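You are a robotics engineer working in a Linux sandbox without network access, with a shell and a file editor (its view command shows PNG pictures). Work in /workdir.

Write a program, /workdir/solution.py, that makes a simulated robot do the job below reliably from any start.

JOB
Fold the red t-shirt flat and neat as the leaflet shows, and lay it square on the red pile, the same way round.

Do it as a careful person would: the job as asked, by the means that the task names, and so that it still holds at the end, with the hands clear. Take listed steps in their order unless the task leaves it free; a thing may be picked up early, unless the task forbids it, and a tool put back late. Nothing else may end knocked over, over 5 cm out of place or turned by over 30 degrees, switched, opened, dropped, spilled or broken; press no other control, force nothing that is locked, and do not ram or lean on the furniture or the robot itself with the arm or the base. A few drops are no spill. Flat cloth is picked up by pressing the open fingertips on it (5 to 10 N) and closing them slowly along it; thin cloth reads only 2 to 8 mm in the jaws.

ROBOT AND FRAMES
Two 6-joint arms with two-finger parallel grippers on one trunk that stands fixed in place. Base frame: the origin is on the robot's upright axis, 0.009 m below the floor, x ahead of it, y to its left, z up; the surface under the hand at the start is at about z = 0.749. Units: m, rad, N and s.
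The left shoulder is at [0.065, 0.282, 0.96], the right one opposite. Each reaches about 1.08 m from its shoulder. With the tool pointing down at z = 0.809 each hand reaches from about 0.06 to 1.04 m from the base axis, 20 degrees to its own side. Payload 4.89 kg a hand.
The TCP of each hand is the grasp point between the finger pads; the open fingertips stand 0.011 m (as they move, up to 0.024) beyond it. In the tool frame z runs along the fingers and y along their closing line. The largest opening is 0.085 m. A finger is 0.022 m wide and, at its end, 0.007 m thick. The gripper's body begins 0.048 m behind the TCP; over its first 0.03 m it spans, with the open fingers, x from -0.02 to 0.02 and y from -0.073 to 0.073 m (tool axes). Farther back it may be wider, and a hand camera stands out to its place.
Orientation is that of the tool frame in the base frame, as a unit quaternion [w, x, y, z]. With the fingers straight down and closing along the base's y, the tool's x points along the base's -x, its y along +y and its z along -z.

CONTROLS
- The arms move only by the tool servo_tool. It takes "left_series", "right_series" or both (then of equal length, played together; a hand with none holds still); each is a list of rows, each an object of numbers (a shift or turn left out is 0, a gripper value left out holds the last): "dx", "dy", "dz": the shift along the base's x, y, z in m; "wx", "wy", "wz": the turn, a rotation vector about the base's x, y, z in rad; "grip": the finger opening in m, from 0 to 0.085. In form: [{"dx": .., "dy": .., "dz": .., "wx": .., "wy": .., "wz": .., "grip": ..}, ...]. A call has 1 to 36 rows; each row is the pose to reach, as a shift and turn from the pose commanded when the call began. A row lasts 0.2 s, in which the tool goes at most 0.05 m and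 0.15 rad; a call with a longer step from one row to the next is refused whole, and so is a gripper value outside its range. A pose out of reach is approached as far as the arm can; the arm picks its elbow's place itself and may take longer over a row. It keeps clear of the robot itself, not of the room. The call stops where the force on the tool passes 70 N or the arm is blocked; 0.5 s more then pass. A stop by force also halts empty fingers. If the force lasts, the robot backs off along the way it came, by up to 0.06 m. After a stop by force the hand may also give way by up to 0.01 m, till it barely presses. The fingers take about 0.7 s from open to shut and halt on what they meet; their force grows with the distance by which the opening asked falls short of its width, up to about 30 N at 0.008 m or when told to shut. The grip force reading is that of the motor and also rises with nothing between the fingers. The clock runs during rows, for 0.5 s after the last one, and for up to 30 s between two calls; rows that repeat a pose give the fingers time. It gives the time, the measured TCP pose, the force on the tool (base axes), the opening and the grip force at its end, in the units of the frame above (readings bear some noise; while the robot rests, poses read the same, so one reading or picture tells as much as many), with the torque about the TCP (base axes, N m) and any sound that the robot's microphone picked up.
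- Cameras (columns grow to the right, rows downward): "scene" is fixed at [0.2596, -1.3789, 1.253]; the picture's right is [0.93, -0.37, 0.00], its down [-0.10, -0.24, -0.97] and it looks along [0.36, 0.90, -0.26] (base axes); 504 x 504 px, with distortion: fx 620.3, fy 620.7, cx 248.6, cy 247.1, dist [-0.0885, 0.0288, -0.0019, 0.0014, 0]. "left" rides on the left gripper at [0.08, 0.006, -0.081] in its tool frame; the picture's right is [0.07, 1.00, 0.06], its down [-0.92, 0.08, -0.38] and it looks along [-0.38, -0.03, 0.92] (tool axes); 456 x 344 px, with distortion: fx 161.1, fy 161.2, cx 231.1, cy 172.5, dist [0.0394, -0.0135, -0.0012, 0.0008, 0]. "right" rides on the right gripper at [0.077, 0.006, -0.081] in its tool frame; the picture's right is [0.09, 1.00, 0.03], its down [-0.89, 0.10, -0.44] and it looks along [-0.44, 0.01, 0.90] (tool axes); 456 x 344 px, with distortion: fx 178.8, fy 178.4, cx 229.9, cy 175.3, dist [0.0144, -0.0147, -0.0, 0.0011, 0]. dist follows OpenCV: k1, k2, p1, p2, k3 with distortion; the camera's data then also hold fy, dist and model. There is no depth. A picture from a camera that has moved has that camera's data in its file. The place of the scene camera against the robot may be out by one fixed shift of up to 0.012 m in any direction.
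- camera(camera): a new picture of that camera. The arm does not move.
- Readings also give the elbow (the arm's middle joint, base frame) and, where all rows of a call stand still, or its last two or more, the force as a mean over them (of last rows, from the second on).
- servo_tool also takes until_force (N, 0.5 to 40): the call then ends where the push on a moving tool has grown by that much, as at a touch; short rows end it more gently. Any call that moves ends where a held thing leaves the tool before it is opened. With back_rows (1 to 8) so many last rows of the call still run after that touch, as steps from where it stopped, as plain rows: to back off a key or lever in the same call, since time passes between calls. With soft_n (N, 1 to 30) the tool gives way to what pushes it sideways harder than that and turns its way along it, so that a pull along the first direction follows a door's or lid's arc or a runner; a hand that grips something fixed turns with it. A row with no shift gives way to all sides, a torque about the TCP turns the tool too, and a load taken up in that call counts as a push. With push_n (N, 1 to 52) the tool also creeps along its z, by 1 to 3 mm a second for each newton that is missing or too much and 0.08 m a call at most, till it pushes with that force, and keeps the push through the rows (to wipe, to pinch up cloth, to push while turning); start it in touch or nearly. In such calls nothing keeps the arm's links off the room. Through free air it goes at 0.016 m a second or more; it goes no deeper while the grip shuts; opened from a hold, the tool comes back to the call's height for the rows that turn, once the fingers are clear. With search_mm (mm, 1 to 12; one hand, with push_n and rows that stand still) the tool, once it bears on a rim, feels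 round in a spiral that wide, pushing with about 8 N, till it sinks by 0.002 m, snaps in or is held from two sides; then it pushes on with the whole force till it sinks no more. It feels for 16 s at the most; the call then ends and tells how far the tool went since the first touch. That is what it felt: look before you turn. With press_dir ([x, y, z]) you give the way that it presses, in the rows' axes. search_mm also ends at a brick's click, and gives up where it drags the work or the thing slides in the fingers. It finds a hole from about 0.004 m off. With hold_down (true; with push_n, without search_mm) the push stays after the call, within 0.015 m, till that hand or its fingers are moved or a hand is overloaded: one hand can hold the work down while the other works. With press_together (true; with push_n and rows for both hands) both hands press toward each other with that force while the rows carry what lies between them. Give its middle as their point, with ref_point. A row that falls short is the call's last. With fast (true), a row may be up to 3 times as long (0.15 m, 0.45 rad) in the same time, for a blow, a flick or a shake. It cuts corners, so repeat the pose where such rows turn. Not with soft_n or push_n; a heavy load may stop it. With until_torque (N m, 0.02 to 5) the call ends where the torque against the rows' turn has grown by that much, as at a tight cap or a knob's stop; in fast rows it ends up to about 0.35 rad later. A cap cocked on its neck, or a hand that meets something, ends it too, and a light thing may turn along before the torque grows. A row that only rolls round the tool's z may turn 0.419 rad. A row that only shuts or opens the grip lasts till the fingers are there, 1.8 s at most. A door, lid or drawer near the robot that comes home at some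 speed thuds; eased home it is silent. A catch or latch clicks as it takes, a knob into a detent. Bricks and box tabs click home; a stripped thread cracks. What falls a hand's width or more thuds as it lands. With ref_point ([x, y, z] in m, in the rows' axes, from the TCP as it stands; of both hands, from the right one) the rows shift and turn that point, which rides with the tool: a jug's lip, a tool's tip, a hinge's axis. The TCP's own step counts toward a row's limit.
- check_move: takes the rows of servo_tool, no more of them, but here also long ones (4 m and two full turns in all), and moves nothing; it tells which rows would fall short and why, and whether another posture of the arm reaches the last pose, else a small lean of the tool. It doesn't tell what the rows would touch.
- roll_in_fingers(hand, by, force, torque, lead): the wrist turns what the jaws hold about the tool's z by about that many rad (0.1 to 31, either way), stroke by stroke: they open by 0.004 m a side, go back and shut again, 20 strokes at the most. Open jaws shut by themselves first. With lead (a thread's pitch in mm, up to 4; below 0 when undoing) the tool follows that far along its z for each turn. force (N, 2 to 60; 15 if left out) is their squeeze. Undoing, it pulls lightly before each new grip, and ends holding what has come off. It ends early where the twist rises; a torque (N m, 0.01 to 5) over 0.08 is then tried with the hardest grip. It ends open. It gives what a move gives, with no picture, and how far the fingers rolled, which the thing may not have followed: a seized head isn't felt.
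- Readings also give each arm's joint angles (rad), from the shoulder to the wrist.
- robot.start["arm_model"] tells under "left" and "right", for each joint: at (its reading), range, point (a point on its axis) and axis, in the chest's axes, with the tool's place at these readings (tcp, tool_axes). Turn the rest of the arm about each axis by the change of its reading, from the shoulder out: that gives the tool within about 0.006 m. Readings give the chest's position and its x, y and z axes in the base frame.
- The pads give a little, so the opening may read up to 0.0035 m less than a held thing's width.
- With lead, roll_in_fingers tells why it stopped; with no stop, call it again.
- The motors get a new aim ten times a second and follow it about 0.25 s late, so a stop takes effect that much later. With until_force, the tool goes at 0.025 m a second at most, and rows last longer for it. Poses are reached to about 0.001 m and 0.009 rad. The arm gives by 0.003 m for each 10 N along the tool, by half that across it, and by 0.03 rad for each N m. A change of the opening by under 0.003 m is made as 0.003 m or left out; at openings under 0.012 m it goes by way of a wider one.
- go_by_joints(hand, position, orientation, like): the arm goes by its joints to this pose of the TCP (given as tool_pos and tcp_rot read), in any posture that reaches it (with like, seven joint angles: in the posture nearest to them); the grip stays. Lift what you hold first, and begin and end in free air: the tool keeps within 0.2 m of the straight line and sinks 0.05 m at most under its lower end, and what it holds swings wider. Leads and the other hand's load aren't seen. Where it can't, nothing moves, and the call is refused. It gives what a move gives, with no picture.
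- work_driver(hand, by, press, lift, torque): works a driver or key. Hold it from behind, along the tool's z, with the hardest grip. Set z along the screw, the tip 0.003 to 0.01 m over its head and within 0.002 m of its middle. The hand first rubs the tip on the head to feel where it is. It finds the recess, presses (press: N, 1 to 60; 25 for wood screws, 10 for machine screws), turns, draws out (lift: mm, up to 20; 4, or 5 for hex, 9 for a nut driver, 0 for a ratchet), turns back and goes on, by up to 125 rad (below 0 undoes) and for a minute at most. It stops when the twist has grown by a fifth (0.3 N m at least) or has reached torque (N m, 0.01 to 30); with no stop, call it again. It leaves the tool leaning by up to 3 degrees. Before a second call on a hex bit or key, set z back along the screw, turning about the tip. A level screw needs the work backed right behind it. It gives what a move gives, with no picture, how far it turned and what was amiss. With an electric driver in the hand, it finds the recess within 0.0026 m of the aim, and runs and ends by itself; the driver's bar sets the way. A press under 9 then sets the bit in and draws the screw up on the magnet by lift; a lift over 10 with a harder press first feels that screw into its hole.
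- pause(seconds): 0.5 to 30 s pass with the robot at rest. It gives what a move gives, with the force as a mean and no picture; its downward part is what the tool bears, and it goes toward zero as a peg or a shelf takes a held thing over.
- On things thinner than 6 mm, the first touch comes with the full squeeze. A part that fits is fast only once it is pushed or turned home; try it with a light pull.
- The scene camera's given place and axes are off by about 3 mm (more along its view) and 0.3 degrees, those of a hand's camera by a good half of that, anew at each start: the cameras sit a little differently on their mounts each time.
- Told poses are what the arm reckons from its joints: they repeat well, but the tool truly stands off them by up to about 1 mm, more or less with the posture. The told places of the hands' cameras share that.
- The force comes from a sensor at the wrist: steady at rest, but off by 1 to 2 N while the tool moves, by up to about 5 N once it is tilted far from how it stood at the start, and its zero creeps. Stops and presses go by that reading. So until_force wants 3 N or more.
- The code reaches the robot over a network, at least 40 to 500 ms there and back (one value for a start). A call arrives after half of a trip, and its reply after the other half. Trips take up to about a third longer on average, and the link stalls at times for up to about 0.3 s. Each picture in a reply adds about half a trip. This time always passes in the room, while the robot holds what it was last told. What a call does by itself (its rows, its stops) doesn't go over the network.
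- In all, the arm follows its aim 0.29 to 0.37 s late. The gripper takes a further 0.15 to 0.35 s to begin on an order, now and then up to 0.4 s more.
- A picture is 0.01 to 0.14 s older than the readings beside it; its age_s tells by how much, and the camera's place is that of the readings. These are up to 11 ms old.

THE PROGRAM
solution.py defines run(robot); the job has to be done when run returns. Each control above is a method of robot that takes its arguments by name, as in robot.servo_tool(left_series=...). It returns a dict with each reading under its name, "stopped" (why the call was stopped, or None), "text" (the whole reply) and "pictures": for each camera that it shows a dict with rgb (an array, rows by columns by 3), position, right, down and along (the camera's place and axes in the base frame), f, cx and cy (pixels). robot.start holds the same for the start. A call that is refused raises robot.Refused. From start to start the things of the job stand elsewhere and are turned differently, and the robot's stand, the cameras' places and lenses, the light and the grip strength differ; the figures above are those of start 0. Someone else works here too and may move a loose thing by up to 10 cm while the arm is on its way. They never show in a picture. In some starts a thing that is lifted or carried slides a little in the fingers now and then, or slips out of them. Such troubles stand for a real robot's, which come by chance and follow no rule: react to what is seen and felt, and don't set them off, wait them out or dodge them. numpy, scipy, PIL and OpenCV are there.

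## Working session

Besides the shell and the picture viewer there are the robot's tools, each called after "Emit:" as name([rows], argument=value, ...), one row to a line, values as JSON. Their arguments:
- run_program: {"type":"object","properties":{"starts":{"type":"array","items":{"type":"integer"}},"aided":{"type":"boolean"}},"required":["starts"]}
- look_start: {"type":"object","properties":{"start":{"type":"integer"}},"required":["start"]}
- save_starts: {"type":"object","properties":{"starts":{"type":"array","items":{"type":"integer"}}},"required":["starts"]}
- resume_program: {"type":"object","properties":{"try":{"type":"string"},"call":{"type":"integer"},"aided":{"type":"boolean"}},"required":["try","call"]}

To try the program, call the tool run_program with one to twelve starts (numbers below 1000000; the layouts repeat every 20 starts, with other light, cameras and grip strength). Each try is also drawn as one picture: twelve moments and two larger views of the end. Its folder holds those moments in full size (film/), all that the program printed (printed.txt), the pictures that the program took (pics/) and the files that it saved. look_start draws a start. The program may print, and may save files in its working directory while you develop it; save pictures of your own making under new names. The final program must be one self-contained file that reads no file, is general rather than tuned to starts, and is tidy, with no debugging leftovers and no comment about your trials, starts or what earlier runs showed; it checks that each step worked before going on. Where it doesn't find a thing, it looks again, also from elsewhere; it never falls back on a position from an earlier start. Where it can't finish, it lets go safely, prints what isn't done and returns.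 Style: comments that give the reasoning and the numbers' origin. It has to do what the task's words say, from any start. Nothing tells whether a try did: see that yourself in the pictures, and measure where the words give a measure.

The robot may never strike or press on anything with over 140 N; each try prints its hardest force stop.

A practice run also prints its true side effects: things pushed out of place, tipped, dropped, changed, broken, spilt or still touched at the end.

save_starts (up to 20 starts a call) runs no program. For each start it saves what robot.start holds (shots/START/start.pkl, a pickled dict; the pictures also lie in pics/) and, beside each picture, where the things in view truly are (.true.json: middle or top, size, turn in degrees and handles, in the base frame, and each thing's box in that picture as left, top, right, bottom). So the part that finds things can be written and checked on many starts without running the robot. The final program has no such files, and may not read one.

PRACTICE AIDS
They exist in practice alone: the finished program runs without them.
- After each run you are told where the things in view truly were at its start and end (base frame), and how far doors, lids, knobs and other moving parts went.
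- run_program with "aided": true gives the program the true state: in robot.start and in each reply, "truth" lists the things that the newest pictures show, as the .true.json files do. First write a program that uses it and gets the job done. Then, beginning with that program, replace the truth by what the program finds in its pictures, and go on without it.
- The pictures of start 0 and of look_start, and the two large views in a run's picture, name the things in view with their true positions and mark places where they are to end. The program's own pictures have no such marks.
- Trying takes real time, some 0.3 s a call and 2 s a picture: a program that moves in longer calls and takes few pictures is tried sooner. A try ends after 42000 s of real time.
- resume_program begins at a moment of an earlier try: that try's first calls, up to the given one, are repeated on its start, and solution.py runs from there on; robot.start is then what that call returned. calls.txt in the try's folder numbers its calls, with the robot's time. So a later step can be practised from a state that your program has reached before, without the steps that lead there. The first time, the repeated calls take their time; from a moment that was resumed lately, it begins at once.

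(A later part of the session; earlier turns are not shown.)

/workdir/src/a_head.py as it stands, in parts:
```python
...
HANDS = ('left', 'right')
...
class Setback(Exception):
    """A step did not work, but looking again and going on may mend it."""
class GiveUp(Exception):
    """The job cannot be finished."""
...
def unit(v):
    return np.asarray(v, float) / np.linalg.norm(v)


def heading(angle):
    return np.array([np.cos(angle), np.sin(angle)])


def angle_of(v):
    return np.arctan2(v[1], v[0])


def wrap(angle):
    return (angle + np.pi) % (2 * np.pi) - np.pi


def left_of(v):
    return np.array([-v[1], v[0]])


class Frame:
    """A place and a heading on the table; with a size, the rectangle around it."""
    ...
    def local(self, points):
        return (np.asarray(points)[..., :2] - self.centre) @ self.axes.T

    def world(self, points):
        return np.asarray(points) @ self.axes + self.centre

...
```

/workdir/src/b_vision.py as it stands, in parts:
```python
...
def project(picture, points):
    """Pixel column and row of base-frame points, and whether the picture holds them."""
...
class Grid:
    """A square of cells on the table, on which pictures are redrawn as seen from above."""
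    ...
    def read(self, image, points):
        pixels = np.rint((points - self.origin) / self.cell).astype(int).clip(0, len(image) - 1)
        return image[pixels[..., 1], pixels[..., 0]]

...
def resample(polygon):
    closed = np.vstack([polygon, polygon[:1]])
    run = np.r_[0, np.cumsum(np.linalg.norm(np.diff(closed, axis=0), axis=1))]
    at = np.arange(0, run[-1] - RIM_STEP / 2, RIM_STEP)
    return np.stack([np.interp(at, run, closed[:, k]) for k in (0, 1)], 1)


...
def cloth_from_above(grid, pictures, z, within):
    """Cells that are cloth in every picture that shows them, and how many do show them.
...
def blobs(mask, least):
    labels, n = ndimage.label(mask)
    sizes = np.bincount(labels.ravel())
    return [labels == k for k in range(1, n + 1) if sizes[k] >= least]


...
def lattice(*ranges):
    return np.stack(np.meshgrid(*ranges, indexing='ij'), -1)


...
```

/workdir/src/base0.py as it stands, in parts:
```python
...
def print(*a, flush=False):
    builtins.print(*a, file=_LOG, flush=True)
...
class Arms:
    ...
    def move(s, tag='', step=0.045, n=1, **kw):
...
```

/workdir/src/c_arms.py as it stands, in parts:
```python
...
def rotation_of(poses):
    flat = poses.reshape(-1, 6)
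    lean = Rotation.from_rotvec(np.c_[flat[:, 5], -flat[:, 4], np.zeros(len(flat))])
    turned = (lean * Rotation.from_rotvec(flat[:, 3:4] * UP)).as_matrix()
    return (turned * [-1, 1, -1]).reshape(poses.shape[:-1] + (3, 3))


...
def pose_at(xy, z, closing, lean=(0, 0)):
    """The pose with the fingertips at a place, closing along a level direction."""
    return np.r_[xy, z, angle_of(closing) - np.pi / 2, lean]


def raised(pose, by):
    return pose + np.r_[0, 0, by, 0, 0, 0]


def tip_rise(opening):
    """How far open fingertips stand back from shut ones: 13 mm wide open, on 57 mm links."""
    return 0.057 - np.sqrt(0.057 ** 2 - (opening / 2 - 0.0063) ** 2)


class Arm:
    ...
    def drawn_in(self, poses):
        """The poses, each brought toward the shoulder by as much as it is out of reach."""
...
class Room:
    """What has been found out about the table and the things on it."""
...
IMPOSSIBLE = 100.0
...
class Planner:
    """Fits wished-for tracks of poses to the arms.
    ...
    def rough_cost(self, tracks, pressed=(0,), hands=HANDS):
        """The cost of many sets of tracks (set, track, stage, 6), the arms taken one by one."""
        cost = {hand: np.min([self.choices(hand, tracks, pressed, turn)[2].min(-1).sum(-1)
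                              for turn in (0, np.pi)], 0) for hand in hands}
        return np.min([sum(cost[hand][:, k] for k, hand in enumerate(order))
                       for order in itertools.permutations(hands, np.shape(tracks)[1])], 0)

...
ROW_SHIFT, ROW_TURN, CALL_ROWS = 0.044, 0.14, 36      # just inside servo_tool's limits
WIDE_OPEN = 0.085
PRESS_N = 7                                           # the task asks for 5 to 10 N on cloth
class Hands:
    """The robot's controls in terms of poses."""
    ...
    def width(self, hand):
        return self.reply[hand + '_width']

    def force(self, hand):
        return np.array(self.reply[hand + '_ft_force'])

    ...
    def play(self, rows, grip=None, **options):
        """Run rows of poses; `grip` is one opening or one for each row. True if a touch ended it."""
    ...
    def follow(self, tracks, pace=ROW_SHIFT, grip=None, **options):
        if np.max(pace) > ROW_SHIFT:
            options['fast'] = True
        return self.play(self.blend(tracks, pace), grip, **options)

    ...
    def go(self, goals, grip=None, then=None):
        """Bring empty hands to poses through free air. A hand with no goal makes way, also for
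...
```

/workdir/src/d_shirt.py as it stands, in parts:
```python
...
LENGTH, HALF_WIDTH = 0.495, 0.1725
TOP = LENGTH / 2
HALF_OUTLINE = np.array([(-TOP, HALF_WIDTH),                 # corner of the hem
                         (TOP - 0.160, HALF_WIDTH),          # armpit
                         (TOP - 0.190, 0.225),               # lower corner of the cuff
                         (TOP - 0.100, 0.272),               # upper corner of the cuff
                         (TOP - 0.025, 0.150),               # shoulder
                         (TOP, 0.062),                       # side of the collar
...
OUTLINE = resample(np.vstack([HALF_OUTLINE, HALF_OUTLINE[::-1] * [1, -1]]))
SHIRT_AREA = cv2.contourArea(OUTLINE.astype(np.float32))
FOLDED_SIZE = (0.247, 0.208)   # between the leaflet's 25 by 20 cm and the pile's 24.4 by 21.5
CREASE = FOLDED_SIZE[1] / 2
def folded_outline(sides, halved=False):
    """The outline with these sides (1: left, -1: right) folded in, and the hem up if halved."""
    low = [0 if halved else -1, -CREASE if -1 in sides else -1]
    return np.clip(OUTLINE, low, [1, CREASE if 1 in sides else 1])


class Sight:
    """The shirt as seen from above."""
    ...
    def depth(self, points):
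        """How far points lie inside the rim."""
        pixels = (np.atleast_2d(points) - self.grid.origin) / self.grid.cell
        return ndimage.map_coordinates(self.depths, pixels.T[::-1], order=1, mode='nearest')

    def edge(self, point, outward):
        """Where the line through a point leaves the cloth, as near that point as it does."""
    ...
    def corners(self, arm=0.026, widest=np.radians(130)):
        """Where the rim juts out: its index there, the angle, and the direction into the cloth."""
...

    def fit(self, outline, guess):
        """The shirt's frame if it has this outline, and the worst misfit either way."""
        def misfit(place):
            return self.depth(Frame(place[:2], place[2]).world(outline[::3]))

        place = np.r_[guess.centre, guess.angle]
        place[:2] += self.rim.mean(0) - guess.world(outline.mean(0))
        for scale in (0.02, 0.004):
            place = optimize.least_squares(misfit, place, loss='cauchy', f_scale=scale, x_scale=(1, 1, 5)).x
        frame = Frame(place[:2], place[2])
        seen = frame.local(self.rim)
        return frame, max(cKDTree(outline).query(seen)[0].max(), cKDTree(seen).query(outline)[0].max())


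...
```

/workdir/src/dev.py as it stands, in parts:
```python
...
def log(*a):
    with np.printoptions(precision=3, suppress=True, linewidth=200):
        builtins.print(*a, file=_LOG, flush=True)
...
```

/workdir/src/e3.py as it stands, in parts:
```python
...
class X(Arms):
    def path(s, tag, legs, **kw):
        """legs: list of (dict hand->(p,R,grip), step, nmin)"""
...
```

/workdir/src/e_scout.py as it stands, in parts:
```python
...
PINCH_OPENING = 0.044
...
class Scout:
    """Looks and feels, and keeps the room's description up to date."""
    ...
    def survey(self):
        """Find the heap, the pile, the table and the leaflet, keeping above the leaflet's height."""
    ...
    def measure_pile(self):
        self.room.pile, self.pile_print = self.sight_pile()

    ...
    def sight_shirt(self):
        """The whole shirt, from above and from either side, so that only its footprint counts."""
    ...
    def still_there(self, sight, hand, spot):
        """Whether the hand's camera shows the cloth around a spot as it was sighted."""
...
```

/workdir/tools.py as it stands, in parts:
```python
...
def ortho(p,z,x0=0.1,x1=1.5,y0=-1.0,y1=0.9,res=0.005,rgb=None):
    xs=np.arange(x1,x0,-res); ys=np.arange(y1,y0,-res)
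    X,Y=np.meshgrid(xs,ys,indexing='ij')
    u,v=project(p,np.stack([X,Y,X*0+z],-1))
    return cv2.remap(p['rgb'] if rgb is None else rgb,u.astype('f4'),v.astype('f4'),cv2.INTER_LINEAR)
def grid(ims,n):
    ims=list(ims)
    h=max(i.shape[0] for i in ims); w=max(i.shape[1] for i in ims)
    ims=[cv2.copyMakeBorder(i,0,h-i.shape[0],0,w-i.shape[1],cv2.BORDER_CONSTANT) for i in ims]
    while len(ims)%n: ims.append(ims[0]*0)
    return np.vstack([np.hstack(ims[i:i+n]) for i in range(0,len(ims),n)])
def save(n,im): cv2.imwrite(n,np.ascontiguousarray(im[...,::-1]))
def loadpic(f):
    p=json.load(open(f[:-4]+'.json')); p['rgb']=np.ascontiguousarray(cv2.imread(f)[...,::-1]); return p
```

Emit:
run_program(starts=[1,2,4,7,10,19], aided=true)

```text
start 1: the program ran to its end; ended at 58 s after 25 calls; force stops 0; side effects: none; picture: runs/011_start1/film.png
truly, at the start (base frame, m): red t-shirt middle [0.685, -0.056, 0.77], its own corners (two of the hem, then the upper outer ends) [[0.608, -0.034, 0.742], [0.673, -0.084, 0.744], [0.671, -0.141, 0.741], [0.631, 0.035, 0.741]], the middle of its top edge [0.784, -0.082, 0.749], 18% lying open; folded red t-shirt middle [0.613, -0.433, 0.792], turned -81.0 degrees; folded red t-shirt middle [0.62, -0.434, 0.771], turned -80.0 degrees; folded red t-shirt middle [0.625, -0.427, 0.75], turned -83.0 degrees
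truly, at the end (base frame, m): red t-shirt middle [0.685, -0.056, 0.77], its own corners (two of the hem, then the upper outer ends) [[0.608, -0.034, 0.742], [0.673, -0.084, 0.744], [0.671, -0.141, 0.741], [0.631, 0.035, 0.741]], the middle of its top edge [0.784, -0.082, 0.749], 18% lying open; folded red t-shirt middle [0.613, -0.433, 0.792], turned -81.0 degrees; folded red t-shirt middle [0.62, -0.434, 0.771], turned -80.0 degrees; folded red t-shirt middle [0.625, -0.427, 0.75], turned -83.0 degrees

start 2: the program ran to its end; ended at 60 s after 25 calls; force stops 0; side effects: none; picture: runs/011_start2/film.png
truly, at the start (base frame, m): red t-shirt middle [0.557, 0.053, 0.762], its own corners (two of the hem, then the upper outer ends) [[0.477, 0.062, 0.733], [0.55, 0.023, 0.736], [0.557, -0.034, 0.733], [0.489, 0.133, 0.733]], the middle of its top edge [0.658, 0.042, 0.741], 18% lying open; shirt leaflet middle [0.795, -0.409, 0.864], turned -91.0 degrees
truly, at the end (base frame, m): red t-shirt middle [0.557, 0.053, 0.762], its own corners (two of the hem, then the upper outer ends) [[0.477, 0.062, 0.733], [0.55, 0.023, 0.736], [0.557, -0.034, 0.733], [0.489, 0.133, 0.733]], the middle of its top edge [0.658, 0.042, 0.741], 18% lying open; shirt leaflet middle [0.795, -0.409, 0.864], turned -91.0 degrees; folded red t-shirt middle [0.499, -0.547, 0.784], turned -99.0 degrees; folded red t-shirt middle [0.501, -0.56, 0.763], turned -98.0 degrees; folded red t-shirt middle [0.507, -0.557, 0.742], turned -100.0 degrees

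start 4: the program ran to its end; ended at 60 s after 25 calls; force stops 0; side effects: none; picture: runs/011_start4/film.png
truly, at the start (base frame, m): red t-shirt middle [0.583, -0.032, 0.761], its own corners (two of the hem, then the upper outer ends) [[0.506, -0.01, 0.732], [0.571, -0.06, 0.735], [0.569, -0.117, 0.732], [0.529, 0.059, 0.732]], the middle of its top edge [0.682, -0.058, 0.74], 17% lying open; folded red t-shirt middle [0.522, -0.444, 0.783], turned -60.0 degrees; shirt leaflet middle [0.858, -0.415, 0.863], turned -83.0 degrees; folded red t-shirt middle [0.528, -0.449, 0.762], turned -59.0 degrees; folded red t-shirt middle [0.53, -0.441, 0.741], turned -62.0 degrees
truly, at the end (base frame, m): red t-shirt middle [0.583, -0.032, 0.761], its own corners (two of the hem, then the upper outer ends) [[0.506, -0.01, 0.732], [0.571, -0.06, 0.735], [0.569, -0.117, 0.732], [0.529, 0.059, 0.732]], the middle of its top edge [0.682, -0.058, 0.74], 17% lying open; folded red t-shirt middle [0.522, -0.444, 0.783], turned -60.0 degrees; folded red t-shirt middle [0.528, -0.449, 0.762], turned -59.0 degrees; folded red t-shirt middle [0.53, -0.441, 0.741], turned -62.0 degrees; shirt leaflet middle [0.858, -0.415, 0.863], turned -83.0 degrees

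start 7: the program ran to its end; ended at 62 s after 25 calls; force stops 0; side effects: none; picture: runs/011_start7/film.png
truly, at the start (base frame, m): red t-shirt middle [0.853, -0.213, 0.766], its own corners (two of the hem, then the upper outer ends) [[0.82, -0.14, 0.737], [0.824, -0.222, 0.74], [0.779, -0.258, 0.737], [0.887, -0.114, 0.737]], the middle of its top edge [0.896, -0.306, 0.745], 18% lying open; folded red t-shirt middle [0.529, -0.576, 0.788], turned -113.0 degrees; folded red t-shirt middle [0.533, -0.582, 0.767], turned -112.0 degrees; folded red t-shirt middle [0.542, -0.577, 0.746], turned -115.0 degrees
truly, at the end (base frame, m): red t-shirt middle [0.853, -0.213, 0.766], its own corners (two of the hem, then the upper outer ends) [[0.82, -0.14, 0.737], [0.824, -0.222, 0.74], [0.779, -0.258, 0.737], [0.887, -0.114, 0.737]], the middle of its top edge [0.896, -0.306, 0.745], 18% lying open; folded red t-shirt middle [0.529, -0.576, 0.788], turned -113.0 degrees; folded red t-shirt middle [0.533, -0.582, 0.767], turned -112.0 degrees; folded red t-shirt middle [0.542, -0.577, 0.746], turned -115.0 degrees

start 10: the program ran to its end; ended at 60 s after 25 calls; force stops 0; side effects: none; picture: runs/011_start10/film.png
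truly, at the start (base frame, m): red t-shirt middle [0.592, 0.119, 0.77], its own corners (two of the hem, then the upper outer ends) [[0.513, 0.138, 0.742], [0.581, 0.09, 0.745], [0.581, 0.033, 0.742], [0.535, 0.207, 0.742]], the middle of its top edge [0.691, 0.097, 0.75], 18% lying open; folded red t-shirt middle [0.51, -0.225, 0.792], turned -121.0 degrees; folded red t-shirt middle [0.508, -0.229, 0.771], turned -120.0 degrees; folded red t-shirt middle [0.516, -0.226, 0.751], turned -122.0 degrees; shirt leaflet middle [0.82, -0.272, 0.873], turned -92.0 degrees
truly, at the end (base frame, m): red t-shirt middle [0.592, 0.119, 0.77], its own corners (two of the hem, then the upper outer ends) [[0.513, 0.138, 0.742], [0.581, 0.09, 0.745], [0.581, 0.033, 0.742], [0.535, 0.207, 0.742]], the middle of its top edge [0.691, 0.097, 0.75], 18% lying open; folded red t-shirt middle [0.51, -0.225, 0.792], turned -121.0 degrees; folded red t-shirt middle [0.508, -0.229, 0.771], turned -120.0 degrees; folded red t-shirt middle [0.516, -0.226, 0.751], turned -122.0 degrees

start 19: the program ran to its end; ended at 57 s after 25 calls; force stops 0; side effects: none; picture: runs/011_start19/film.png
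truly, at the start (base frame, m): red t-shirt middle [0.982, 0.034, 0.777], its own corners (two of the hem, then the upper outer ends) [[0.923, 0.088, 0.749], [0.959, 0.014, 0.751], [0.932, -0.037, 0.748], [0.975, 0.138, 0.748]], the middle of its top edge [1.058, -0.035, 0.757], 18% lying open; folded red t-shirt middle [0.893, -0.518, 0.799], turned -76.0 degrees
truly, at the end (base frame, m): red t-shirt middle [0.982, 0.034, 0.777], its own corners (two of the hem, then the upper outer ends) [[0.923, 0.088, 0.749], [0.959, 0.014, 0.751], [0.932, -0.037, 0.748], [0.975, 0.138, 0.748]], the middle of its top edge [1.058, -0.035, 0.757], 18% lying open; folded red t-shirt middle [0.893, -0.518, 0.799], turned -76.0 degrees; folded red t-shirt middle [0.899, -0.523, 0.778], turned -75.0 degrees; folded red t-shirt middle [0.904, -0.513, 0.757], turned -78.0 degrees
```

```bash
cd /workdir; for i in 1 2 4 7 10 19; do grep -h '^z' runs/011_start$i/log.txt; done; grep -v '^\[(\|^z' runs/011_start1/log.txt | cut -c1-250 | head -12; grep 'run ' runs/011_start2/log.txt | cut -c1-250
cat > t_see.py <<'E'
import sys,glob,pickle,tools
import numpy as np,cv2
ims=[]
for d in sys.argv[2:]:
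  for f in sorted(glob.glob(d)):
    p=pickle.load(open(f,'rb')); im=p['rgb'].copy(); h=p['hidden']>0; im[h]=im[h]*.6+np.array([0,0,80]); im=im[::-1,::-1].copy()
    cv2.putText(im,f.split('start')[-1].replace('pk/','')[:-4],(3,20),0,.7,(255,255,0),2); ims.append(cv2.resize(im,None,fx=.5,fy=.5,interpolation=cv2.INTER_AREA))
tools.save('v/a.png',tools.grid(ims,int(sys.argv[1])))
E
python3 t_see.py 8 'runs/011_start1/pk/*' 'runs/011_start2/pk/*' 'runs/011_start7/pk/*' 'runs/011_start19/pk/*'
python3 - <<'E'
import pickle,glob,cv2,numpy as np,sys
sys.path.insert(0,'/workdir'); import tools
ims=[]
for i in (1,2,4,7,10,19):
    z,fr,rim,co,pr,tr=pickle.load(open(f'/workdir/runs/011_start{i}/sight.pkl','rb'))
    p=pickle.load(open(sorted(glob.glob(f'/workdir/runs/011_start{i}/pk/*'))[-1],'rb'))
    c=rim.mean(0); im=tools.ortho(p,z+.004,c[0]-.2,c[0]+.2,c[1]-.2,c[1]+.2,.001)[:400,:400].copy()
    px=lambda q:np.int32(np.round((c+.2-np.array(q)[...,:2])[...,::-1]/.001))
    cv2.polylines(im,[px(rim)],True,(0,255,255))
    for k,a,d in co: cv2.line(im,px(rim[k]),px(rim[k]+.03*d),(255,255,0)); cv2.putText(im,str(int(np.degrees(a))),px(rim[k]-.02*d),0,.5,(255,255,0))
    for j,q in enumerate(tr['own_corners']+[tr['neck']]): cv2.putText(im,str(j),px(q),0,.4,(0,255,0))
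    for q in pr: im[tuple(px(q)[::-1])]=255
    ims.append(im)
tools.save('/workdir/v/b.png',tools.grid(ims,3))
E
```

```text
z 0.7408048359798056 0.061000047999904106 table [ 0.792 -0.127] -0.026179938779914945 leaf [ 0.957 -0.437] 12.5 pile [ 0.611 -0.434] 8.325668334960943 [0.225 0.205] [ 0.586 -0.43 ]
z 0.7324049319796136 0.061699999999904054 table [ 0.624 -0.111] 0.0 leaf [ 0.789 -0.406] 0.0 pile [ 0.5   -0.547] -9.211044311523416 [0.226 0.206] [ 0.476 -0.537]
z 0.7304048839797097 0.061900047999904007 table [ 0.609 -0.087] 0.0916297857297023 leaf [ 0.854 -0.437] 10.0 pile [ 0.519 -0.448] 29.054616928100597 [0.226 0.207] [ 0.495 -0.454]
z 0.7363053159750057 0.05829956800432001 table [ 0.803 -0.37 ] -0.6981317007977318 leaf [ 0.743 -0.805] 322.5 pile [ 0.528 -0.575] -24.676849365234368 [0.227 0.211] [ 0.507 -0.559]
z 0.7409050759783657 0.05879976000143994 table [0.644 0.037] -0.07853981633974483 leaf [ 0.804 -0.258] 357.5 pile [ 0.51  -0.226] -32.828525543212876 [0.225 0.21 ] [ 0.491 -0.207]
z 0.7474048359798057 0.05889999999999995 table [ 1.044 -0.122] -0.09599310885968813 leaf [ 1.199 -0.527] 0.0 pile [ 0.892 -0.521] 14.036188125610341 [0.227 0.208] [ 0.867 -0.52 ]
#2   truth [[0.608, -0.034, 0.742], [0.673, -0.084, 0.744], [0.671, -0.141, 0.741], [0.631, 0.035, 0.741]] [0.784, -0.082, 0.749] 0.828 0.18
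#9 [22 t=18.9 +4.8] feel l:[0.604 0.239 0.763] F[0.1 0.1 0.2] w0.0435 g0.0 row 20 (left hand): the force on the tool changed by as much as 
#10 [23 t=20.2 +1.3] feel l:[0.604 0.239 0.858] F[0.1 0.9 -0.7] w0.0435 g0.1 
#12 [35 t=31.4 +4.8] feel r:[0.62 -0.437 0.824] F[0.5 0.1 0.3] w0.0445 g0.1 row 20 (right hand): the force on the tool changed by as much as
#13 [37 t=32.7 +1.3] feel r:[0.62 -0.436 0.92] F[0.1 -0.2 -0.1] w0.0445 g0.0 
#23 [55 t=54.1 +1.9] run l:[0.516 0.39 0.775] F[-1.0 0.0 0.2] w0.0435 g0.0 r:[0.5 -0.239 0.775] F[0.5 0.2 0.4] w0.0445 g0.0 
#24 [57 t=56.3 +2.2] run l:[0.516 0.412 0.767] F[-0.2 -0.4 -0.3] w0.0 g19.4 r:[0.5 -0.218 0.767] F[0.0 -0.2 0.2] w0.0 g17.1 
time: 56.3
left_tool_pos: [0.5159, 0.4123, 0.7672]
left_tcp_rot: [-0.001, 0.001, 1.0, 0.001]
left_ft_force: [-0.2, -0.4, -0.3]
left_torque: [0.06, -0.03, 0.02]
#23 [56 t=56.3 +2.1] run l:[0.514 0.399 0.766] F[0.8 -0.5 0.5] w0.0441 g0.0 r:[0.513 -0.202 0.766] F[-0.2 1.0 0.6] w0.0444 g0.1 
#24 [58 t=58.1 +1.8] run l:[0.513 0.42 0.762] F[0.9 -0.2 0.3] w0.0 g17.2 r:[0.513 -0.179 0.762] F[-0.1 -0.7 -0.2] w0.0 g16.7 
#25 [59 t=59.5 +1.4] run l:[0.513 0.398 0.866] F[0.4 -0.6 -0.4] w0.0 g17.1 r:[0.514 -0.202 0.867] F[0.0 0.3 0.3] w0.0 g16.1 
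```

View /workdir/v/a.png

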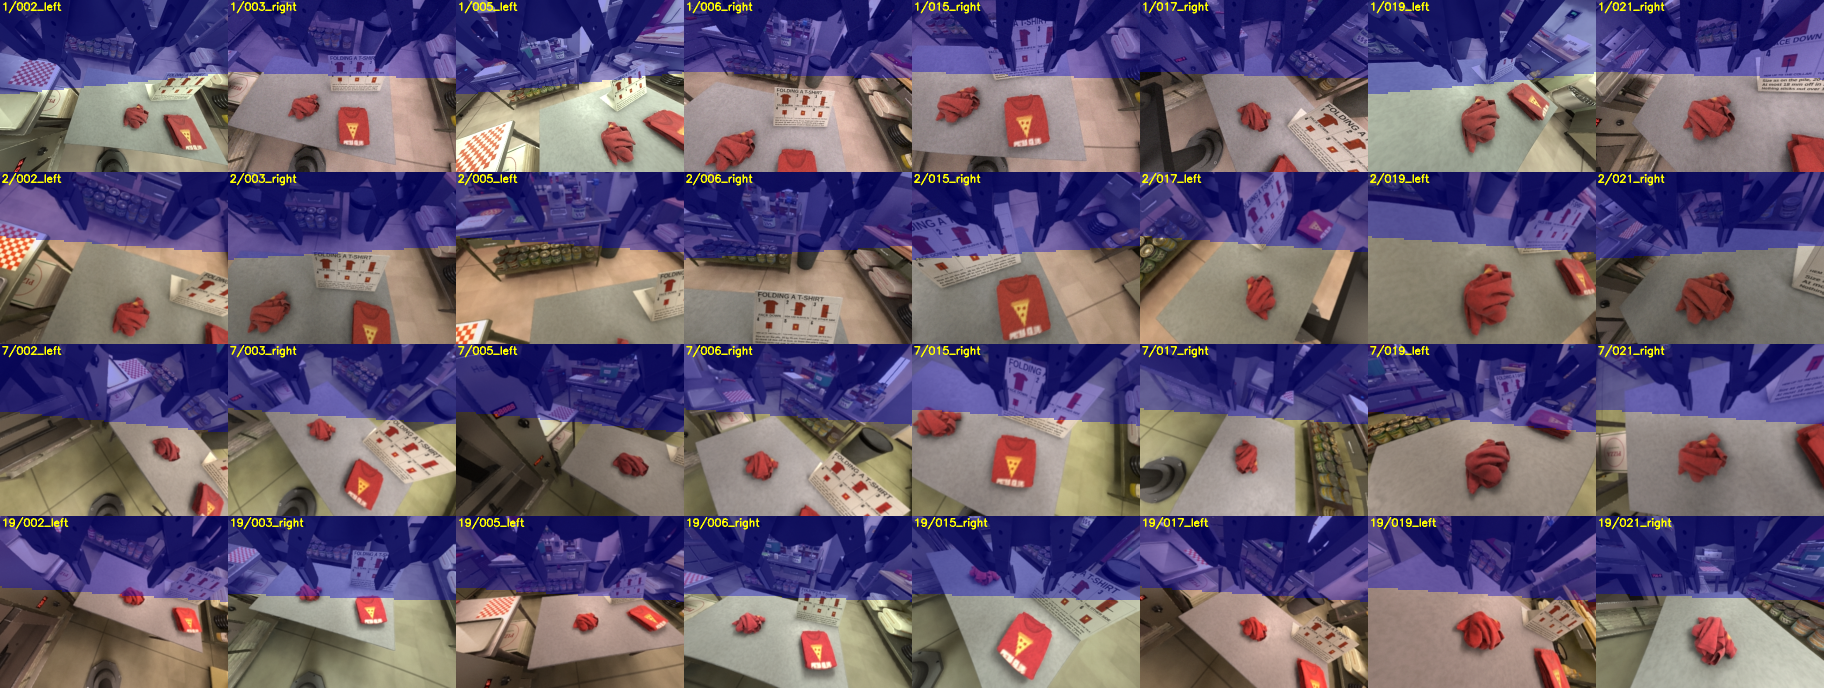

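View /workdir/v/b.png

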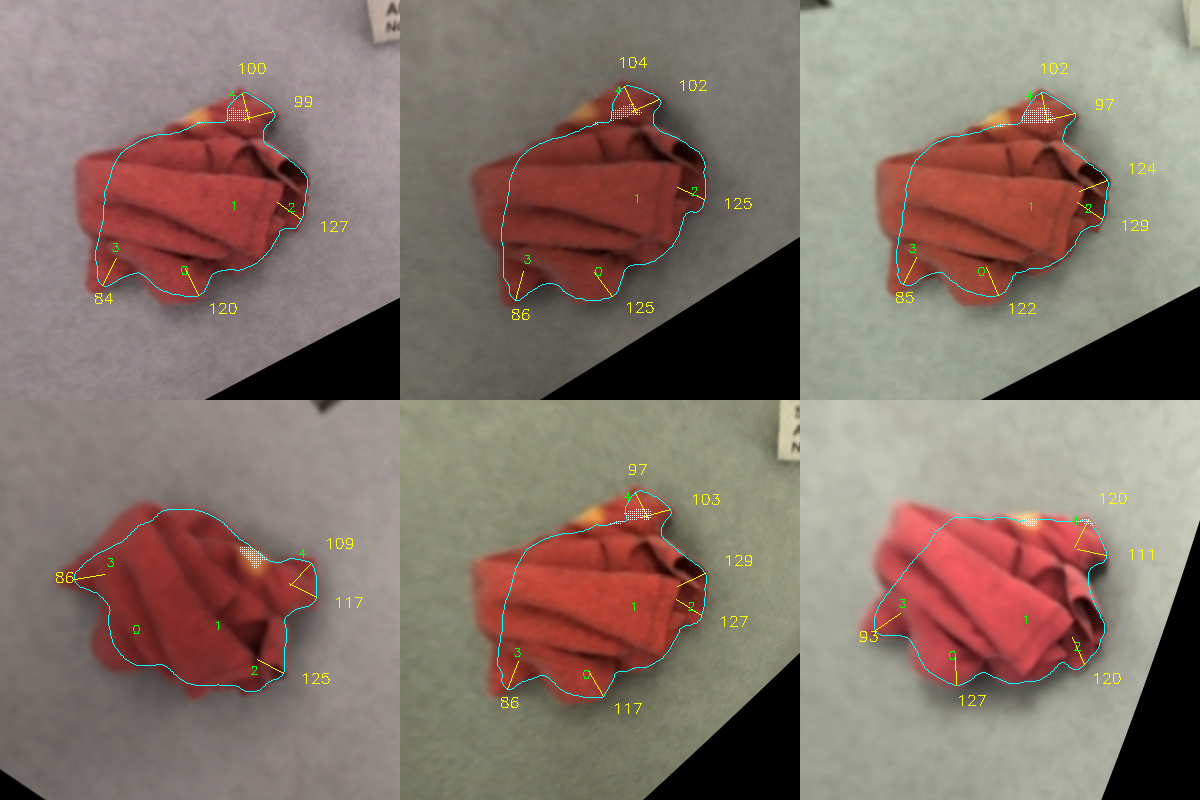

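```bash
cd /workdir && cat > src/f_moves.py <<'E'


# ---------------------------------------------------------------- the tracks of each step
#
# Each step is laid out in the shirt's frame, so that it can be tried on paper for any place
# on the table. A track begins where the finger on the cloth stands during the pinch.

BITE = 0.025                   # from the cloth's edge to that finger
LAYER = 0.0028                 # fingertips on the flat shirt's two layers stand 5.6 mm high
HANG = LENGTH + 0.025          # held this high by any edge, the shirt clears the table
LET_GO_LEAN = np.radians(35)   # fingers that point back along the cloth leave its edge flat


def lay_tracks(frame, z, span=2 * (HALF_WIDTH - BITE), closing=((1, 0), (1, 0))):
    """Lay the hanging shirt down a 45 degree slope, so that it trails behind the hands."""
    end = BITE - TOP
    stages = ((end + HANG, HANG, 0), (end + HANG / 2, HANG / 2, 0), (end + 0.05, 0.045, 0.7), (end, 0.016, 0.7))
    return [[pose_at(frame.world((along, side * span / 2)), z + height, across @ frame.axes,
                     share * LET_GO_LEAN * frame.axes[0]) for along, height, share in stages]
            for side, across in zip((1, -1), closing)]


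def fold_tracks(spots, landings, z, layers, stages):
    """Carry cloth over a crease. The arc is a quarter flatter than a circle, or it would lift the crease."""
    return [[pose_at(spot + (landing - spot) * (1 - np.cos(np.pi * share)) / 2,
                     z + 0.005 + share * (layers * LAYER + 0.006)
                     + 0.375 * np.linalg.norm(landing - spot) * np.sin(np.pi * share),
                     landing - spot, share * LET_GO_LEAN * unit(spot - landing))
             for share in np.linspace(0, 1, stages)] for spot, landing in zip(spots, landings)]


def within_edges(sight, spot, *outward):
    """The spot, moved till it is one bite from the true edges in these directions."""
    for direction in outward if sight else ():
        spot = sight.edge(spot, direction) - BITE * direction
    return spot


def side_tracks(frame, z, side, sight=None, stages=3):
    """One hand takes the hem's corner, the other the cuff near its upper corner."""
    cuff = HALF_OUTLINE[3] - [0.012, 0.033]
    spots = frame.world(np.array([HALF_OUTLINE[0] + [BITE, -BITE], cuff]) * [1, side])
    up, out = frame.axes * [[1], [side]]
    spots = np.array([within_edges(sight, spots[0], out, -up), spots[1]])
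    landings = frame.world(frame.local(spots) * [1, -1] + [0, 2 * side * CREASE])
    return fold_tracks(spots, landings, z, 3, stages)


def hem_tracks(frame, z, sight=None, stages=3):
    """Both hands take the hem by the creases; it ends 1 cm short of the collar's top, as on the pile."""
    spots = np.array([within_edges(sight, frame.world((BITE - TOP, side * (CREASE - BITE))),
                                   side * frame.axes[1], -frame.axes[0]) for side in (1, -1)])
    landings = frame.world(np.c_[np.full(2, TOP - 0.01 - BITE), frame.local(spots)[:, 1]])
    return fold_tracks(spots, landings, z, 7, stages)


def lift_tracks(frame, z, sight=None, offsets=(0,)):
    """Peel the folded shirt off the table by its last crease."""
    up = frame.axes[0]
    spots = [within_edges(sight, frame.world((BITE, offset)), -up) + 0.01 * up for offset in offsets]
    return [[pose_at(spot + along * up, z + height, up) for along, height in ((0, 0.015), (0.05, 0.14), (0.17, 0.26))]
            for spot in spots]


def pile_tracks(pile, z, offsets=(0,)):
    """Draw the hanging shirt over the pile's far edge toward its near one, which turns it over."""
    hold = BITE + 0.01 - FOLDED_SIZE[0] / 2
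    far = FOLDED_SIZE[0] / 2
    stages = ((far + 0.04, 0.27, 0), (far + 0.04, 0.225, 0), (hold + 0.035, 0.06, 1.2), (hold, 0.022, 1.4))
    return [[pose_at(pile.world((along, -offset)), z + height, -pile.axes[0], share * LET_GO_LEAN * pile.axes[0])
             for along, height, share in stages] for offset in offsets]


def slide_tracks(frame, goal, z, spots):
    """Fingertips that press on these spots of the shirt shift and turn it into another frame."""
    turn = wrap(goal.angle - frame.angle)
    frames = [Frame(frame.centre + share * (goal.centre - frame.centre), frame.angle + share * turn)
              for share in np.linspace(0, 1, 5)]
    return [[pose_at(at.world(spot), z + 0.005, at.axes[1]) for at in frames] for spot in spots]
E
cat > src/g_job.py <<'E'


# ---------------------------------------------------------------- handling cloth

HELD_WIDTH = 0.001             # empty jaws read 0; the task gives 2 mm at least for cloth
HOVER = 0.13                   # clears the heap and shows the camera the cloth below
BRISK = 0.08                   # m a row, for lifting


class Fingers:
    """Pressing, pinching and letting go."""

    def __init__(self, hands, scout):
        self.hands, self.scout, self.room = hands, scout, hands.room

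    def holding(self):
        return [hand for hand in HANDS if HELD_WIDTH < self.hands.width(hand) < 0.028]

    def touching_height(self, pose, opening, thickness):
        """A pose's height when the higher finger meets the cloth or the lower one the table."""
        tool_x, tool_y, tool_z = np.abs(rotation_of(pose)[2])
        return (self.room.z + max(thickness - tool_y * opening / 2, tool_y * (opening / 2 + 0.007))
                + 0.011 * tool_x - tip_rise(opening) * tool_z)

    def press(self, sight, poses, plan, opening, thickness, force):
        """Set the open fingertips on the cloth, after a last look that it has not been moved."""
        hands = self.hands
        hands.go({hand: raised(pose, HOVER) for hand, pose in poses.items()}, opening, plan)
        if not all(self.scout.still_there(sight, hand, plan[hand][0][:2]) for hand in poses):
            raise Setback('the shirt is no longer where it was seen')
        unloaded = {hand: hands.force(hand)[2] for hand in poses}
        for pose in poses.values():
            pose[2] = self.touching_height(pose, opening, thickness) - 0.001
        hands.follow({hand: [raised(pose, 0.025), pose] for hand, pose in poses.items()}, [ROW_SHIFT, 0.013])
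        for _ in range(5):
            if all(hands.force(hand)[2] - unloaded[hand] > 2.5 for hand in poses):
                return
            hands.play({hand: np.array([hands.pose[hand]] * 3) for hand in poses}, push_n=force, press_dir=[0, 0, -1])
        raise Setback('the fingertips met nothing')

    def pinch(self, sight, plan, layers, opening=PINCH_OPENING):
        """Take the cloth's edge at the start of each hand's track.

        One finger presses on the cloth and stays there while the other, just clear of the
        table, sweeps the edge up against it. So the rest of the shirt does not move.
        """
        hands = self.hands
        poses, sweeps = {}, {}
        for hand, track in plan.items():
            inward = left_of(heading(track[0][3]))
            inward *= np.sign(np.diff(sight.depth(track[0][:2] + np.outer((-0.03, 0.03), inward))))
            slope = max(layers * LAYER * 0.7 - 0.001, 0) / opening
            poses[hand] = track[0] + np.r_[-inward * opening / 2, 0, 0, slope * inward]
            sweeps[hand] = np.r_[inward, slope, 0, 0, 0] * opening / 2
        self.press(sight, poses, plan, opening, layers * LAYER, PRESS_N)
        # The fingers lag the arm by about a row.
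        shut, moved = np.array([[0, 0, 1, 2, 3, 4, 5, 5], [0, 0, 0, 1, 2, 3, 4, 5]]) / 5
        hands.play({hand: hands.pose[hand] + np.outer(moved, sweeps[hand]) for hand in plan},
                   opening * (1 - shut), push_n=PRESS_N, press_dir=[0, 0, -1])
        self.check_hold(plan)

    def check_hold(self, plan):
        if set(self.holding()) != set(plan):
            raise Setback('a hand has no cloth in it')

    def let_go(self, holders):
        """Open and draw the fingers back along themselves, then up."""
        hands = self.hands
        tracks = {}
        for hand in holders:
            pose = hands.pose[hand]
            back = pose - np.r_[0.045 * rotation_of(pose)[:, 2], 0, 0, 0]
            tracks[hand] = hands.arms[hand].drawn_in([pose, back, raised(back, 0.08)])
        hands.follow(tracks, [ROW_SHIFT, 0.023, ROW_SHIFT], 0.03)


# ---------------------------------------------------------------- the job

FLAT_MISFIT = 0.03
SLIDE_COST = 6.0               # what it is worth not to have to shift the shirt for a step


class Job:
    def __init__(self, robot):
        self.room = Room()
        self.hands = Hands(robot, self.room)
        self.planner = Planner(self.hands.arms, self.room)
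        self.scout = Scout(self.hands, self.planner)
        self.fingers = Fingers(self.hands, self.scout)
        self.frame = None

    def plan(self, tracks, **options):
        cost, plan = self.planner.plan(tracks, **options)
        if cost > IMPOSSIBLE:
            raise Setback('the arms cannot reach for the next step')
        return plan

    def places(self, outline, angles):
        """Frames in which a shirt of this outline lies on the free part of the table."""
        middle = outline.mean(0)
        spots = self.room.spots(0.1)
        spots = spots[np.linalg.norm(spots, axis=1) < 1.05]
        frames = []
        for angle in angles:
            turn = Frame((0, 0), angle)
            free = self.room.free(spots[:, None] + turn.world(outline[::12] - middle)).min(1)
            frames += [Frame(spot - turn.world(middle), angle) for spot in spots[free > 0.02]]
        return frames

    def rough_costs(self, frames, tracks_in, **options):
        tracks = np.array([tracks_in(frame, self.room.z) for frame in frames])
        return np.concatenate([self.planner.rough_cost(part, **options)
                               for part in np.array_split(tracks, len(tracks) // 60 + 1)])

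    # Spreading

    def tips(self, sight):
        """Pairs of places to take a crumpled shirt by, best first: sharp corners far apart.

        A corner beside the print is part of the chest, not of a cuff or the hem.
        """
        found = []
        for k, angle, inward in sight.corners(widest=np.radians(140)):
            on_chest = len(sight.printed) and np.linalg.norm(sight.printed - sight.rim[k], axis=1).min() < 0.065
            found.append((sight.rim[k] + 1.2 * BITE * inward, inward, 0.05 * angle + 0.1 * on_chest))
        return sorted(itertools.combinations(found, 2),
                      key=lambda pair: pair[0][2] + pair[1][2] - np.linalg.norm(pair[0][0] - pair[1][0]))

    def spread_tracks(self, spots, inward, frame, span, closing):
        """From two spots on the cloth up into the air, then laid out in this frame."""
        z = self.room.z
        laying = lay_tracks(frame, z, span, closing)
        before = Frame(np.mean(spots, 0), angle_of(spots[0] - spots[1]))
        turn = wrap(frame.angle + np.pi / 2 - before.angle)
        halfway = Frame((before.centre + (laying[0][0] + laying[1][0])[:2] / 2) / 2, before.angle + turn / 2)
        half_span = (np.linalg.norm(spots[0] - spots[1]) + span) / 4
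        return [[pose_at(spot, z + 0.005, into), pose_at(spot, z + 0.04, into),
                 pose_at(halfway.world((side * half_span, 0)), z + HANG / 2 + 0.03,
                         before.axes @ into @ halfway.axes), *lay]
                for spot, into, side, lay in zip(spots, inward, (1, -1), laying)]

    def best_plan(self, options, tracks_of, tries=25, **settings):
        """Of options given as (rough cost, further cost, option), the cheapest that can be planned."""
        best = (IMPOSSIBLE, None, None)
        for count, (rough, further, option) in enumerate(sorted(options, key=lambda o: o[0] + o[1])):
            if rough + further >= best[0] or count > tries * (1 if best[1] else 20):
                break
            cost, plan = self.planner.plan(tracks_of(option), **settings)
            if cost + further < best[0]:
                best = (cost + further, plan, option)
        return best[1:]

    def shake_out(self, sight):
        """Take two tips, pull the cloth taut between them and lay it down again."""
        hands, z = self.hands, self.room.z
        frames = self.places(OUTLINE * [-1, 1], np.radians(np.arange(0, 360, 30)) + self.room.table.angle)
        rough = self.rough_costs(frames, lambda frame, z: lay_tracks(frame, z, 0.5), pressed=())
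        # What trails some 0.3 m behind the hands is to be taken next.
        trailing = self.rough_costs(frames, lambda frame, z: [
            [pose_at(frame.world((0.08, side * 0.15)), z + 0.005, frame.axes[0])] for side in (1, -1)])
        further = np.minimum(trailing, 20) - [10 * self.room.free(frame.world([(-0.1, 0.3), (-0.1, -0.3)])).min()
                                              for frame in frames] + 2
        along_line = ((0, -1), (0, 1))
        for pair in self.tips(sight)[:6]:
            spots, inward, _ = map(np.array, zip(*pair))
            if self.planner.plan([[pose_at(*tip[:1], z + 0.005, tip[1])] for tip in pair])[0] > IMPOSSIBLE:
                continue
            span = max(np.linalg.norm(spots[0] - spots[1]) - 0.02, 0.33)
            options = [(cost, more + 0.5 * abs(wrap(frame.angle + order * np.pi / 2 - angle_of(spots[0] - spots[1]))),
                        (frame, order)) for cost, more, frame in zip(rough, further, frames) for order in (1, -1)]
            plan, option = self.best_plan(options, lambda option: self.spread_tracks(
                spots[::option[1]], inward[::option[1]], option[0], span, along_line))
            if plan:
                break
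        else:
            return self.draw_near(sight)
        self.frame = option[0]
        self.fingers.pinch(sight, plan, 3)
        self.scout.shirt_at = self.frame.centre
        hands.follow({hand: track[1:4] for hand, track in plan.items()}, [0.02, BRISK, BRISK])
        apart = {hand: np.r_[side * self.frame.axes[1], 0, 0, 0, 0] for hand, side in zip(plan, (1, -1))}
        hands.follow({hand: hands.arms[hand].drawn_in([track[3] + apart[hand] * (0.64 - span) / 2])
                      for hand, track in plan.items()}, 0.005, until_force=4)
        # 12 mm less on each side leaves about 1 N of pull.
        wider = (np.linalg.norm((hands.pose['left'] - hands.pose['right'])[:2]) - span) / 2 - 0.012
        laying = [np.vstack([hands.pose[hand], track[3:] + wider * apart[hand]]) for hand, track in plan.items()]
        hands.follow({hand: hands.arms[hand].drawn_in(track[1:]) for hand, track in zip(plan, laying)})
        self.fingers.let_go(plan)

    def draw_near(self, sight):
        """Drag a shirt that only one hand can take to the nearest roomy part of the table."""
        room = self.room
        spots = room.spots(0.16)
        goal = spots[np.argmin(np.max([np.linalg.norm(spots - arm.base[:2], axis=1)
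                                       for arm in self.hands.arms.values()], 0))]
        options = [(0, angle - inward @ unit(sight.centre - goal), (sight.rim[k] + 1.2 * BITE * inward, inward))
                   for k, angle, inward in sight.corners(widest=np.radians(170))]
        plan, _ = self.best_plan(options, lambda tip: [[
            pose_at(tip[0] + share * (goal - sight.centre), room.z + height, tip[1])
            for share, height in ((0, 0.005), (0.1, 0.03), (1, 0.02))]], turns=(0, 0.6, -0.6))
        if not plan:
            raise GiveUp('the shirt is out of reach')
        self.fingers.pinch(sight, plan, 3)
        self.hands.follow({hand: track[1:] for hand, track in plan.items()}, 0.03)
        self.fingers.let_go(plan)
        self.scout.shirt_at = goal

    def folding_costs(self, frames):
        """For each place of the flat shirt, what the steps that follow would cost there."""
        steps = [lambda frame, z: side_tracks(frame, z, 1), lambda frame, z: side_tracks(frame, z, -1), hem_tracks]
        costs = np.array([self.rough_costs(frames, step) for step in steps]
                         + [self.rough_costs(frames, lift_tracks, hands=['right']) / 3])
        for k in np.argsort(np.minimum(costs, SLIDE_COST).sum(0)):
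            for n, step in enumerate(steps):
                if costs[n, k] < SLIDE_COST:
                    costs[n, k] = self.planner.plan(step(frames[k], self.room.z))[0]
        return np.minimum(costs, SLIDE_COST).sum(0) + np.minimum(costs[:2].min(0), 3 * SLIDE_COST)

    def lay_by_hem(self, sight, hem):
        """Take the hem's corners, let the shirt hang and lay it face down."""
        z = self.room.z
        lying = Frame(hem.mean(0), angle_of(hem[1] - hem[0]) + np.pi / 2)
        up, left = lying.axes
        spots = np.array([within_edges(sight, corner + BITE * (up - side * left), side * left, -up)
                          for corner, side in zip(hem, (1, -1))])
        way = -1 if sight.shows_front(lying) else 1
        frames = self.places(OUTLINE, lying.angle + (way < 0) * np.pi + np.radians(np.arange(-105, 106, 15)))
        rough = self.rough_costs(frames, lay_tracks, pressed=())
        frames, rough = [f for f, cost in zip(frames, rough) if cost < IMPOSSIBLE], rough[rough < IMPOSSIBLE]
        if not frames:
            return self.shake_out(sight)
        further = self.folding_costs(frames) + [
            20 * max(0.05 - self.room.free(frame.world(OUTLINE[::12])).min(), 0)
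            + 1 - way * up @ frame.axes[0] for frame in frames]
        plan, frame = self.best_plan(zip(rough, further, frames), lambda frame: self.spread_tracks(
            spots[::way], [up, up], frame, 2 * (HALF_WIDTH - BITE) + 0.005, [(way, 0)] * 2))
        if not plan:
            return self.shake_out(sight)
        self.fingers.pinch(sight, plan, 2)
        self.frame, self.scout.shirt_at = frame, frame.centre
        self.hands.follow({hand: track[1:4] for hand, track in plan.items()}, [0.02, BRISK, BRISK])
        self.fingers.check_hold(plan)
        self.hands.follow({hand: track[4:] for hand, track in plan.items()})
        self.fingers.let_go(plan)

    # Folding

    def bring_within_reach(self, sight, outline, step, spots, **options):
        """Slide the shirt to the nearest place where a step can be done."""
        frame, z = self.frame, self.room.z
        goals = self.places(outline, frame.angle + np.radians(np.arange(-90, 91, 15)))
        costs = self.rough_costs(goals, step, **options)
        effort = [8 * np.linalg.norm(goal.world(outline) - frame.world(outline), axis=1).max() for goal in goals]
        candidates = []
        for k in np.argsort(costs + effort)[:80]:
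            candidates.append((0, max(costs[k], self.planner.plan(step(goals[k], z))[0]) + effort[k], goals[k]))
        plan, goal = self.best_plan(candidates, lambda goal: slide_tracks(frame, goal, z, spots),
                                    pressed=range(5), turns=(0, 0.7, -0.7))
        if not plan:
            raise Setback('the shirt cannot be slid within reach')
        self.slide(sight, plan, goal)

    def slide(self, sight, plan, goal):
        hands = self.hands
        self.fingers.press(sight, {hand: track[0].copy() for hand, track in plan.items()}, plan,
                           WIDE_OPEN, 2 * LAYER * SHIRT_AREA / sight.area, 5)
        level = {hand: track[1:] + np.r_[0, 0, hands.pose[hand][2] - track[0][2], 0, 0, 0] for hand, track in plan.items()}
        hands.follow(level, 0.02, push_n=5, press_dir=[0, 0, -1])
        hands.follow({hand: [raised(hands.pose[hand], 0.08)] for hand in plan})
        self.frame, self.scout.shirt_at = goal, goal.centre

    def fold(self, sight, plan, layers):
        self.fingers.pinch(sight, plan, layers)
        self.hands.follow({hand: track[1:] for hand, track in plan.items()}, 0.035)
        self.fingers.check_hold(plan)
        self.fingers.let_go(plan)

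    def fold_side(self, sight, done):
        sides = [side for side in (1, -1) if side not in done]
        cost, plan = min((self.planner.plan(side_tracks(self.frame, self.room.z, side, sight, 7)) for side in sides),
                         key=lambda found: found[0])
        if cost < IMPOSSIBLE:
            self.fold(sight, plan, 2)
        else:
            self.bring_within_reach(sight, folded_outline(done), lambda frame, z: side_tracks(frame, z, sides[0]),
                                    [(0.14, 0), (-0.14, 0)])

    def fold_hem(self, sight):
        cost, plan = self.planner.plan(hem_tracks(self.frame, self.room.z, sight, 7))
        if cost < IMPOSSIBLE:
            self.fold(sight, plan, 4)
        else:
            self.bring_within_reach(sight, folded_outline((1, -1)), hem_tracks, [(0.14, 0), (-0.12, 0)])

    def put_on_pile(self, sight):
        room, hands = self.room, self.hands
        self.scout.measure_pile()
        cost, plan = self.pile_plan(sight, (0,))
        if cost > IMPOSSIBLE:
            self.bring_within_reach(sight, folded_outline((1, -1), True), lift_tracks, [(TOP / 2, 0)], hands=['right'])
            return False
        self.fingers.pinch(sight, plan, 4, 0.055)
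        hands.follow({hand: track[1:4] for hand, track in plan.items()})
        self.fingers.check_hold(plan)
        hands.follow({hand: track[4:6] for hand, track in plan.items()})
        hands.follow({hand: track[6:] for hand, track in plan.items()}, 0.025)
        self.fingers.let_go(plan)
        return True

    def pile_plan(self, sight, offsets):
        room = self.room
        tracks = [[*lift, raised(lift[-1], room.pile_height + 0.01), *lay] for lift, lay in zip(
            lift_tracks(self.frame, room.z, sight, offsets), pile_tracks(room.pile, room.z + room.pile_height, offsets))]
        return self.planner.plan(tracks)

    def recognise(self, sight):
        """Which sides are folded in and whether the hem is up, or None if the shirt is not in order."""
        best = (FLAT_MISFIT, None, self.frame)
        for state in (((), False), ((1,), False), ((-1,), False), ((1, -1), False), ((1, -1), True)):
            outline = resample(folded_outline(*state))
            if self.laid and abs(sight.area / cv2.contourArea(outline.astype(np.float32)) - 1) < 0.25:
                frame, misfit = sight.fit(outline, self.frame)
                log('fit', state, round(misfit, 3), frame.centre, round(np.degrees(frame.angle), 1))
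                if misfit < best[0]:
                    best = (misfit, state, frame)
        self.frame = best[2]
        return best[1]

    def step(self):
        """Look at the shirt and do what it needs next. True once it is on the pile."""
        sight = self.scout.sight_shirt()
        state = self.recognise(sight)
        if not state or sight.shows_front(Frame(self.frame.world((-TOP, 0)), self.frame.angle)):
            hem = sight.hem()
            self.laid = hem is not None
            self.lay_by_hem(sight, hem) if self.laid else self.shake_out(sight)
        elif len(state[0]) < 2:
            self.fold_side(sight, state[0])
        elif not state[1]:
            self.fold_hem(sight)
        else:
            return self.put_on_pile(sight)
        return False

    def put_down(self):
        """Lower whatever is still held onto the free part of the table and let go of it."""
        hands, room = self.hands, self.room
        holders = self.fingers.holding()
        if holders:
            middle = np.mean([hands.pose[hand] for hand in holders], 0)
            if middle[2] > room.z + 0.08:
                spots = room.spots(0.2)
                shift = spots[np.linalg.norm(spots - middle[:2], axis=1).argmin()] - middle[:2]
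                hands.follow({hand: hands.arms[hand].drawn_in(
                    [hands.pose[hand] + np.r_[shift, drop, 0, 0, 0] for drop in (0, room.z + 0.08 - middle[2])]
                    if hand in holders else [raised(hands.pose[hand], 0.05), hands.arms[hand].home]) for hand in HANDS})
        self.fingers.let_go([hand for hand in HANDS if hand in holders or hands.pose[hand][2] < room.z + 0.1] or HANDS)

    def do(self):
        self.laid = False
        self.scout.survey()
        for _ in range(30):
            try:
                if self.step():
                    return
            except Setback as setback:
                print('Trying again:', setback)
                self.put_down()
        raise GiveUp('the shirt did not come out folded')
E
python3 - <<'E'
s=open('/workdir/src/d_shirt.py').read()
s=s.replace('''    def fit(self, outline, guess):''','''    def shows_front(self, hem):
        """Whether the print lies as on a shirt face up, seen from the hem: its point first.

        A collar end that has flopped over shows the print too, but nearer and wide end first.
        """
        if len(self.printed) < 25:
            return False
        up, across = hem.local(self.printed).T
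        return up.min() > TOP and np.ptp(across[up < up.min() + 0.02]) < 0.04

    def fit(self, outline, guess):''')
open('/workdir/src/d_shirt.py','w').write(s)
E
python3 - <<'E'
import pickle,sys,cv2,numpy as np
sys.path.insert(0,'/workdir'); import tools
exec(''.join(open(f'/workdir/src/{n}.py').read() for n in ('a_head','b_vision','c_arms','d_shirt')))
ims=[]
for i,c,a,z in ((1,(.613,-.433),9,.8025),(4,(.522,-.444),30,.7935)):
    p=pickle.load(open(f'/workdir/runs/011_start{i}/pk/015_right.pkl','rb'))
    f=Frame(c,np.radians(a)); s=np.arange(.16,-.16,-.0008)
    u,v,_=project(p,np.dstack([f.world(lattice(s,s)),np.full((400,400),z-.005)]))
    im=cv2.remap(p['rgb'],u.astype('f4'),v.astype('f4'),cv2.INTER_CUBIC)
    cv2.rectangle(im,(200-134,200-152),(200+134,200+152),(0,255,255)); ims.append(im)
P=[tools.loadpic(f'/workdir/runs/008_start82/pics/{n}.png') for n in ('027_left','028_right')]
g=Grid((.5,.13),.4,.002); w=(g.xy[...,0]>.28)&(g.xy[...,0]<.7)&(g.xy[...,1]<.46)
m,c,pr=cloth_from_above(g,P,.743,w); S=Sight(g,max(blobs(m,100),key=np.sum),pr>.2); h=S.hem(); print(h,np.linalg.norm(h[0]-h[1]),S.shows_front(Frame(h.mean(0),angle_of(h[1]-h[0])+np.pi/2)))
im=tools.ortho(P[1],.743,.25,.75,-.2,.45,.00125); cv2.polylines(im,[np.int32((np.array([.75,.45])-S.rim)[:,::-1]/.00125)],True,(0,255,255)); ims.append(im)
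tools.save('/workdir/v/a.png',np.hstack([i[:400] for i in ims]))
E
```

```text
[[ 0.59929209 -0.01074028]
 [ 0.58957206  0.32603448]] 0.3369149971806315 False
```

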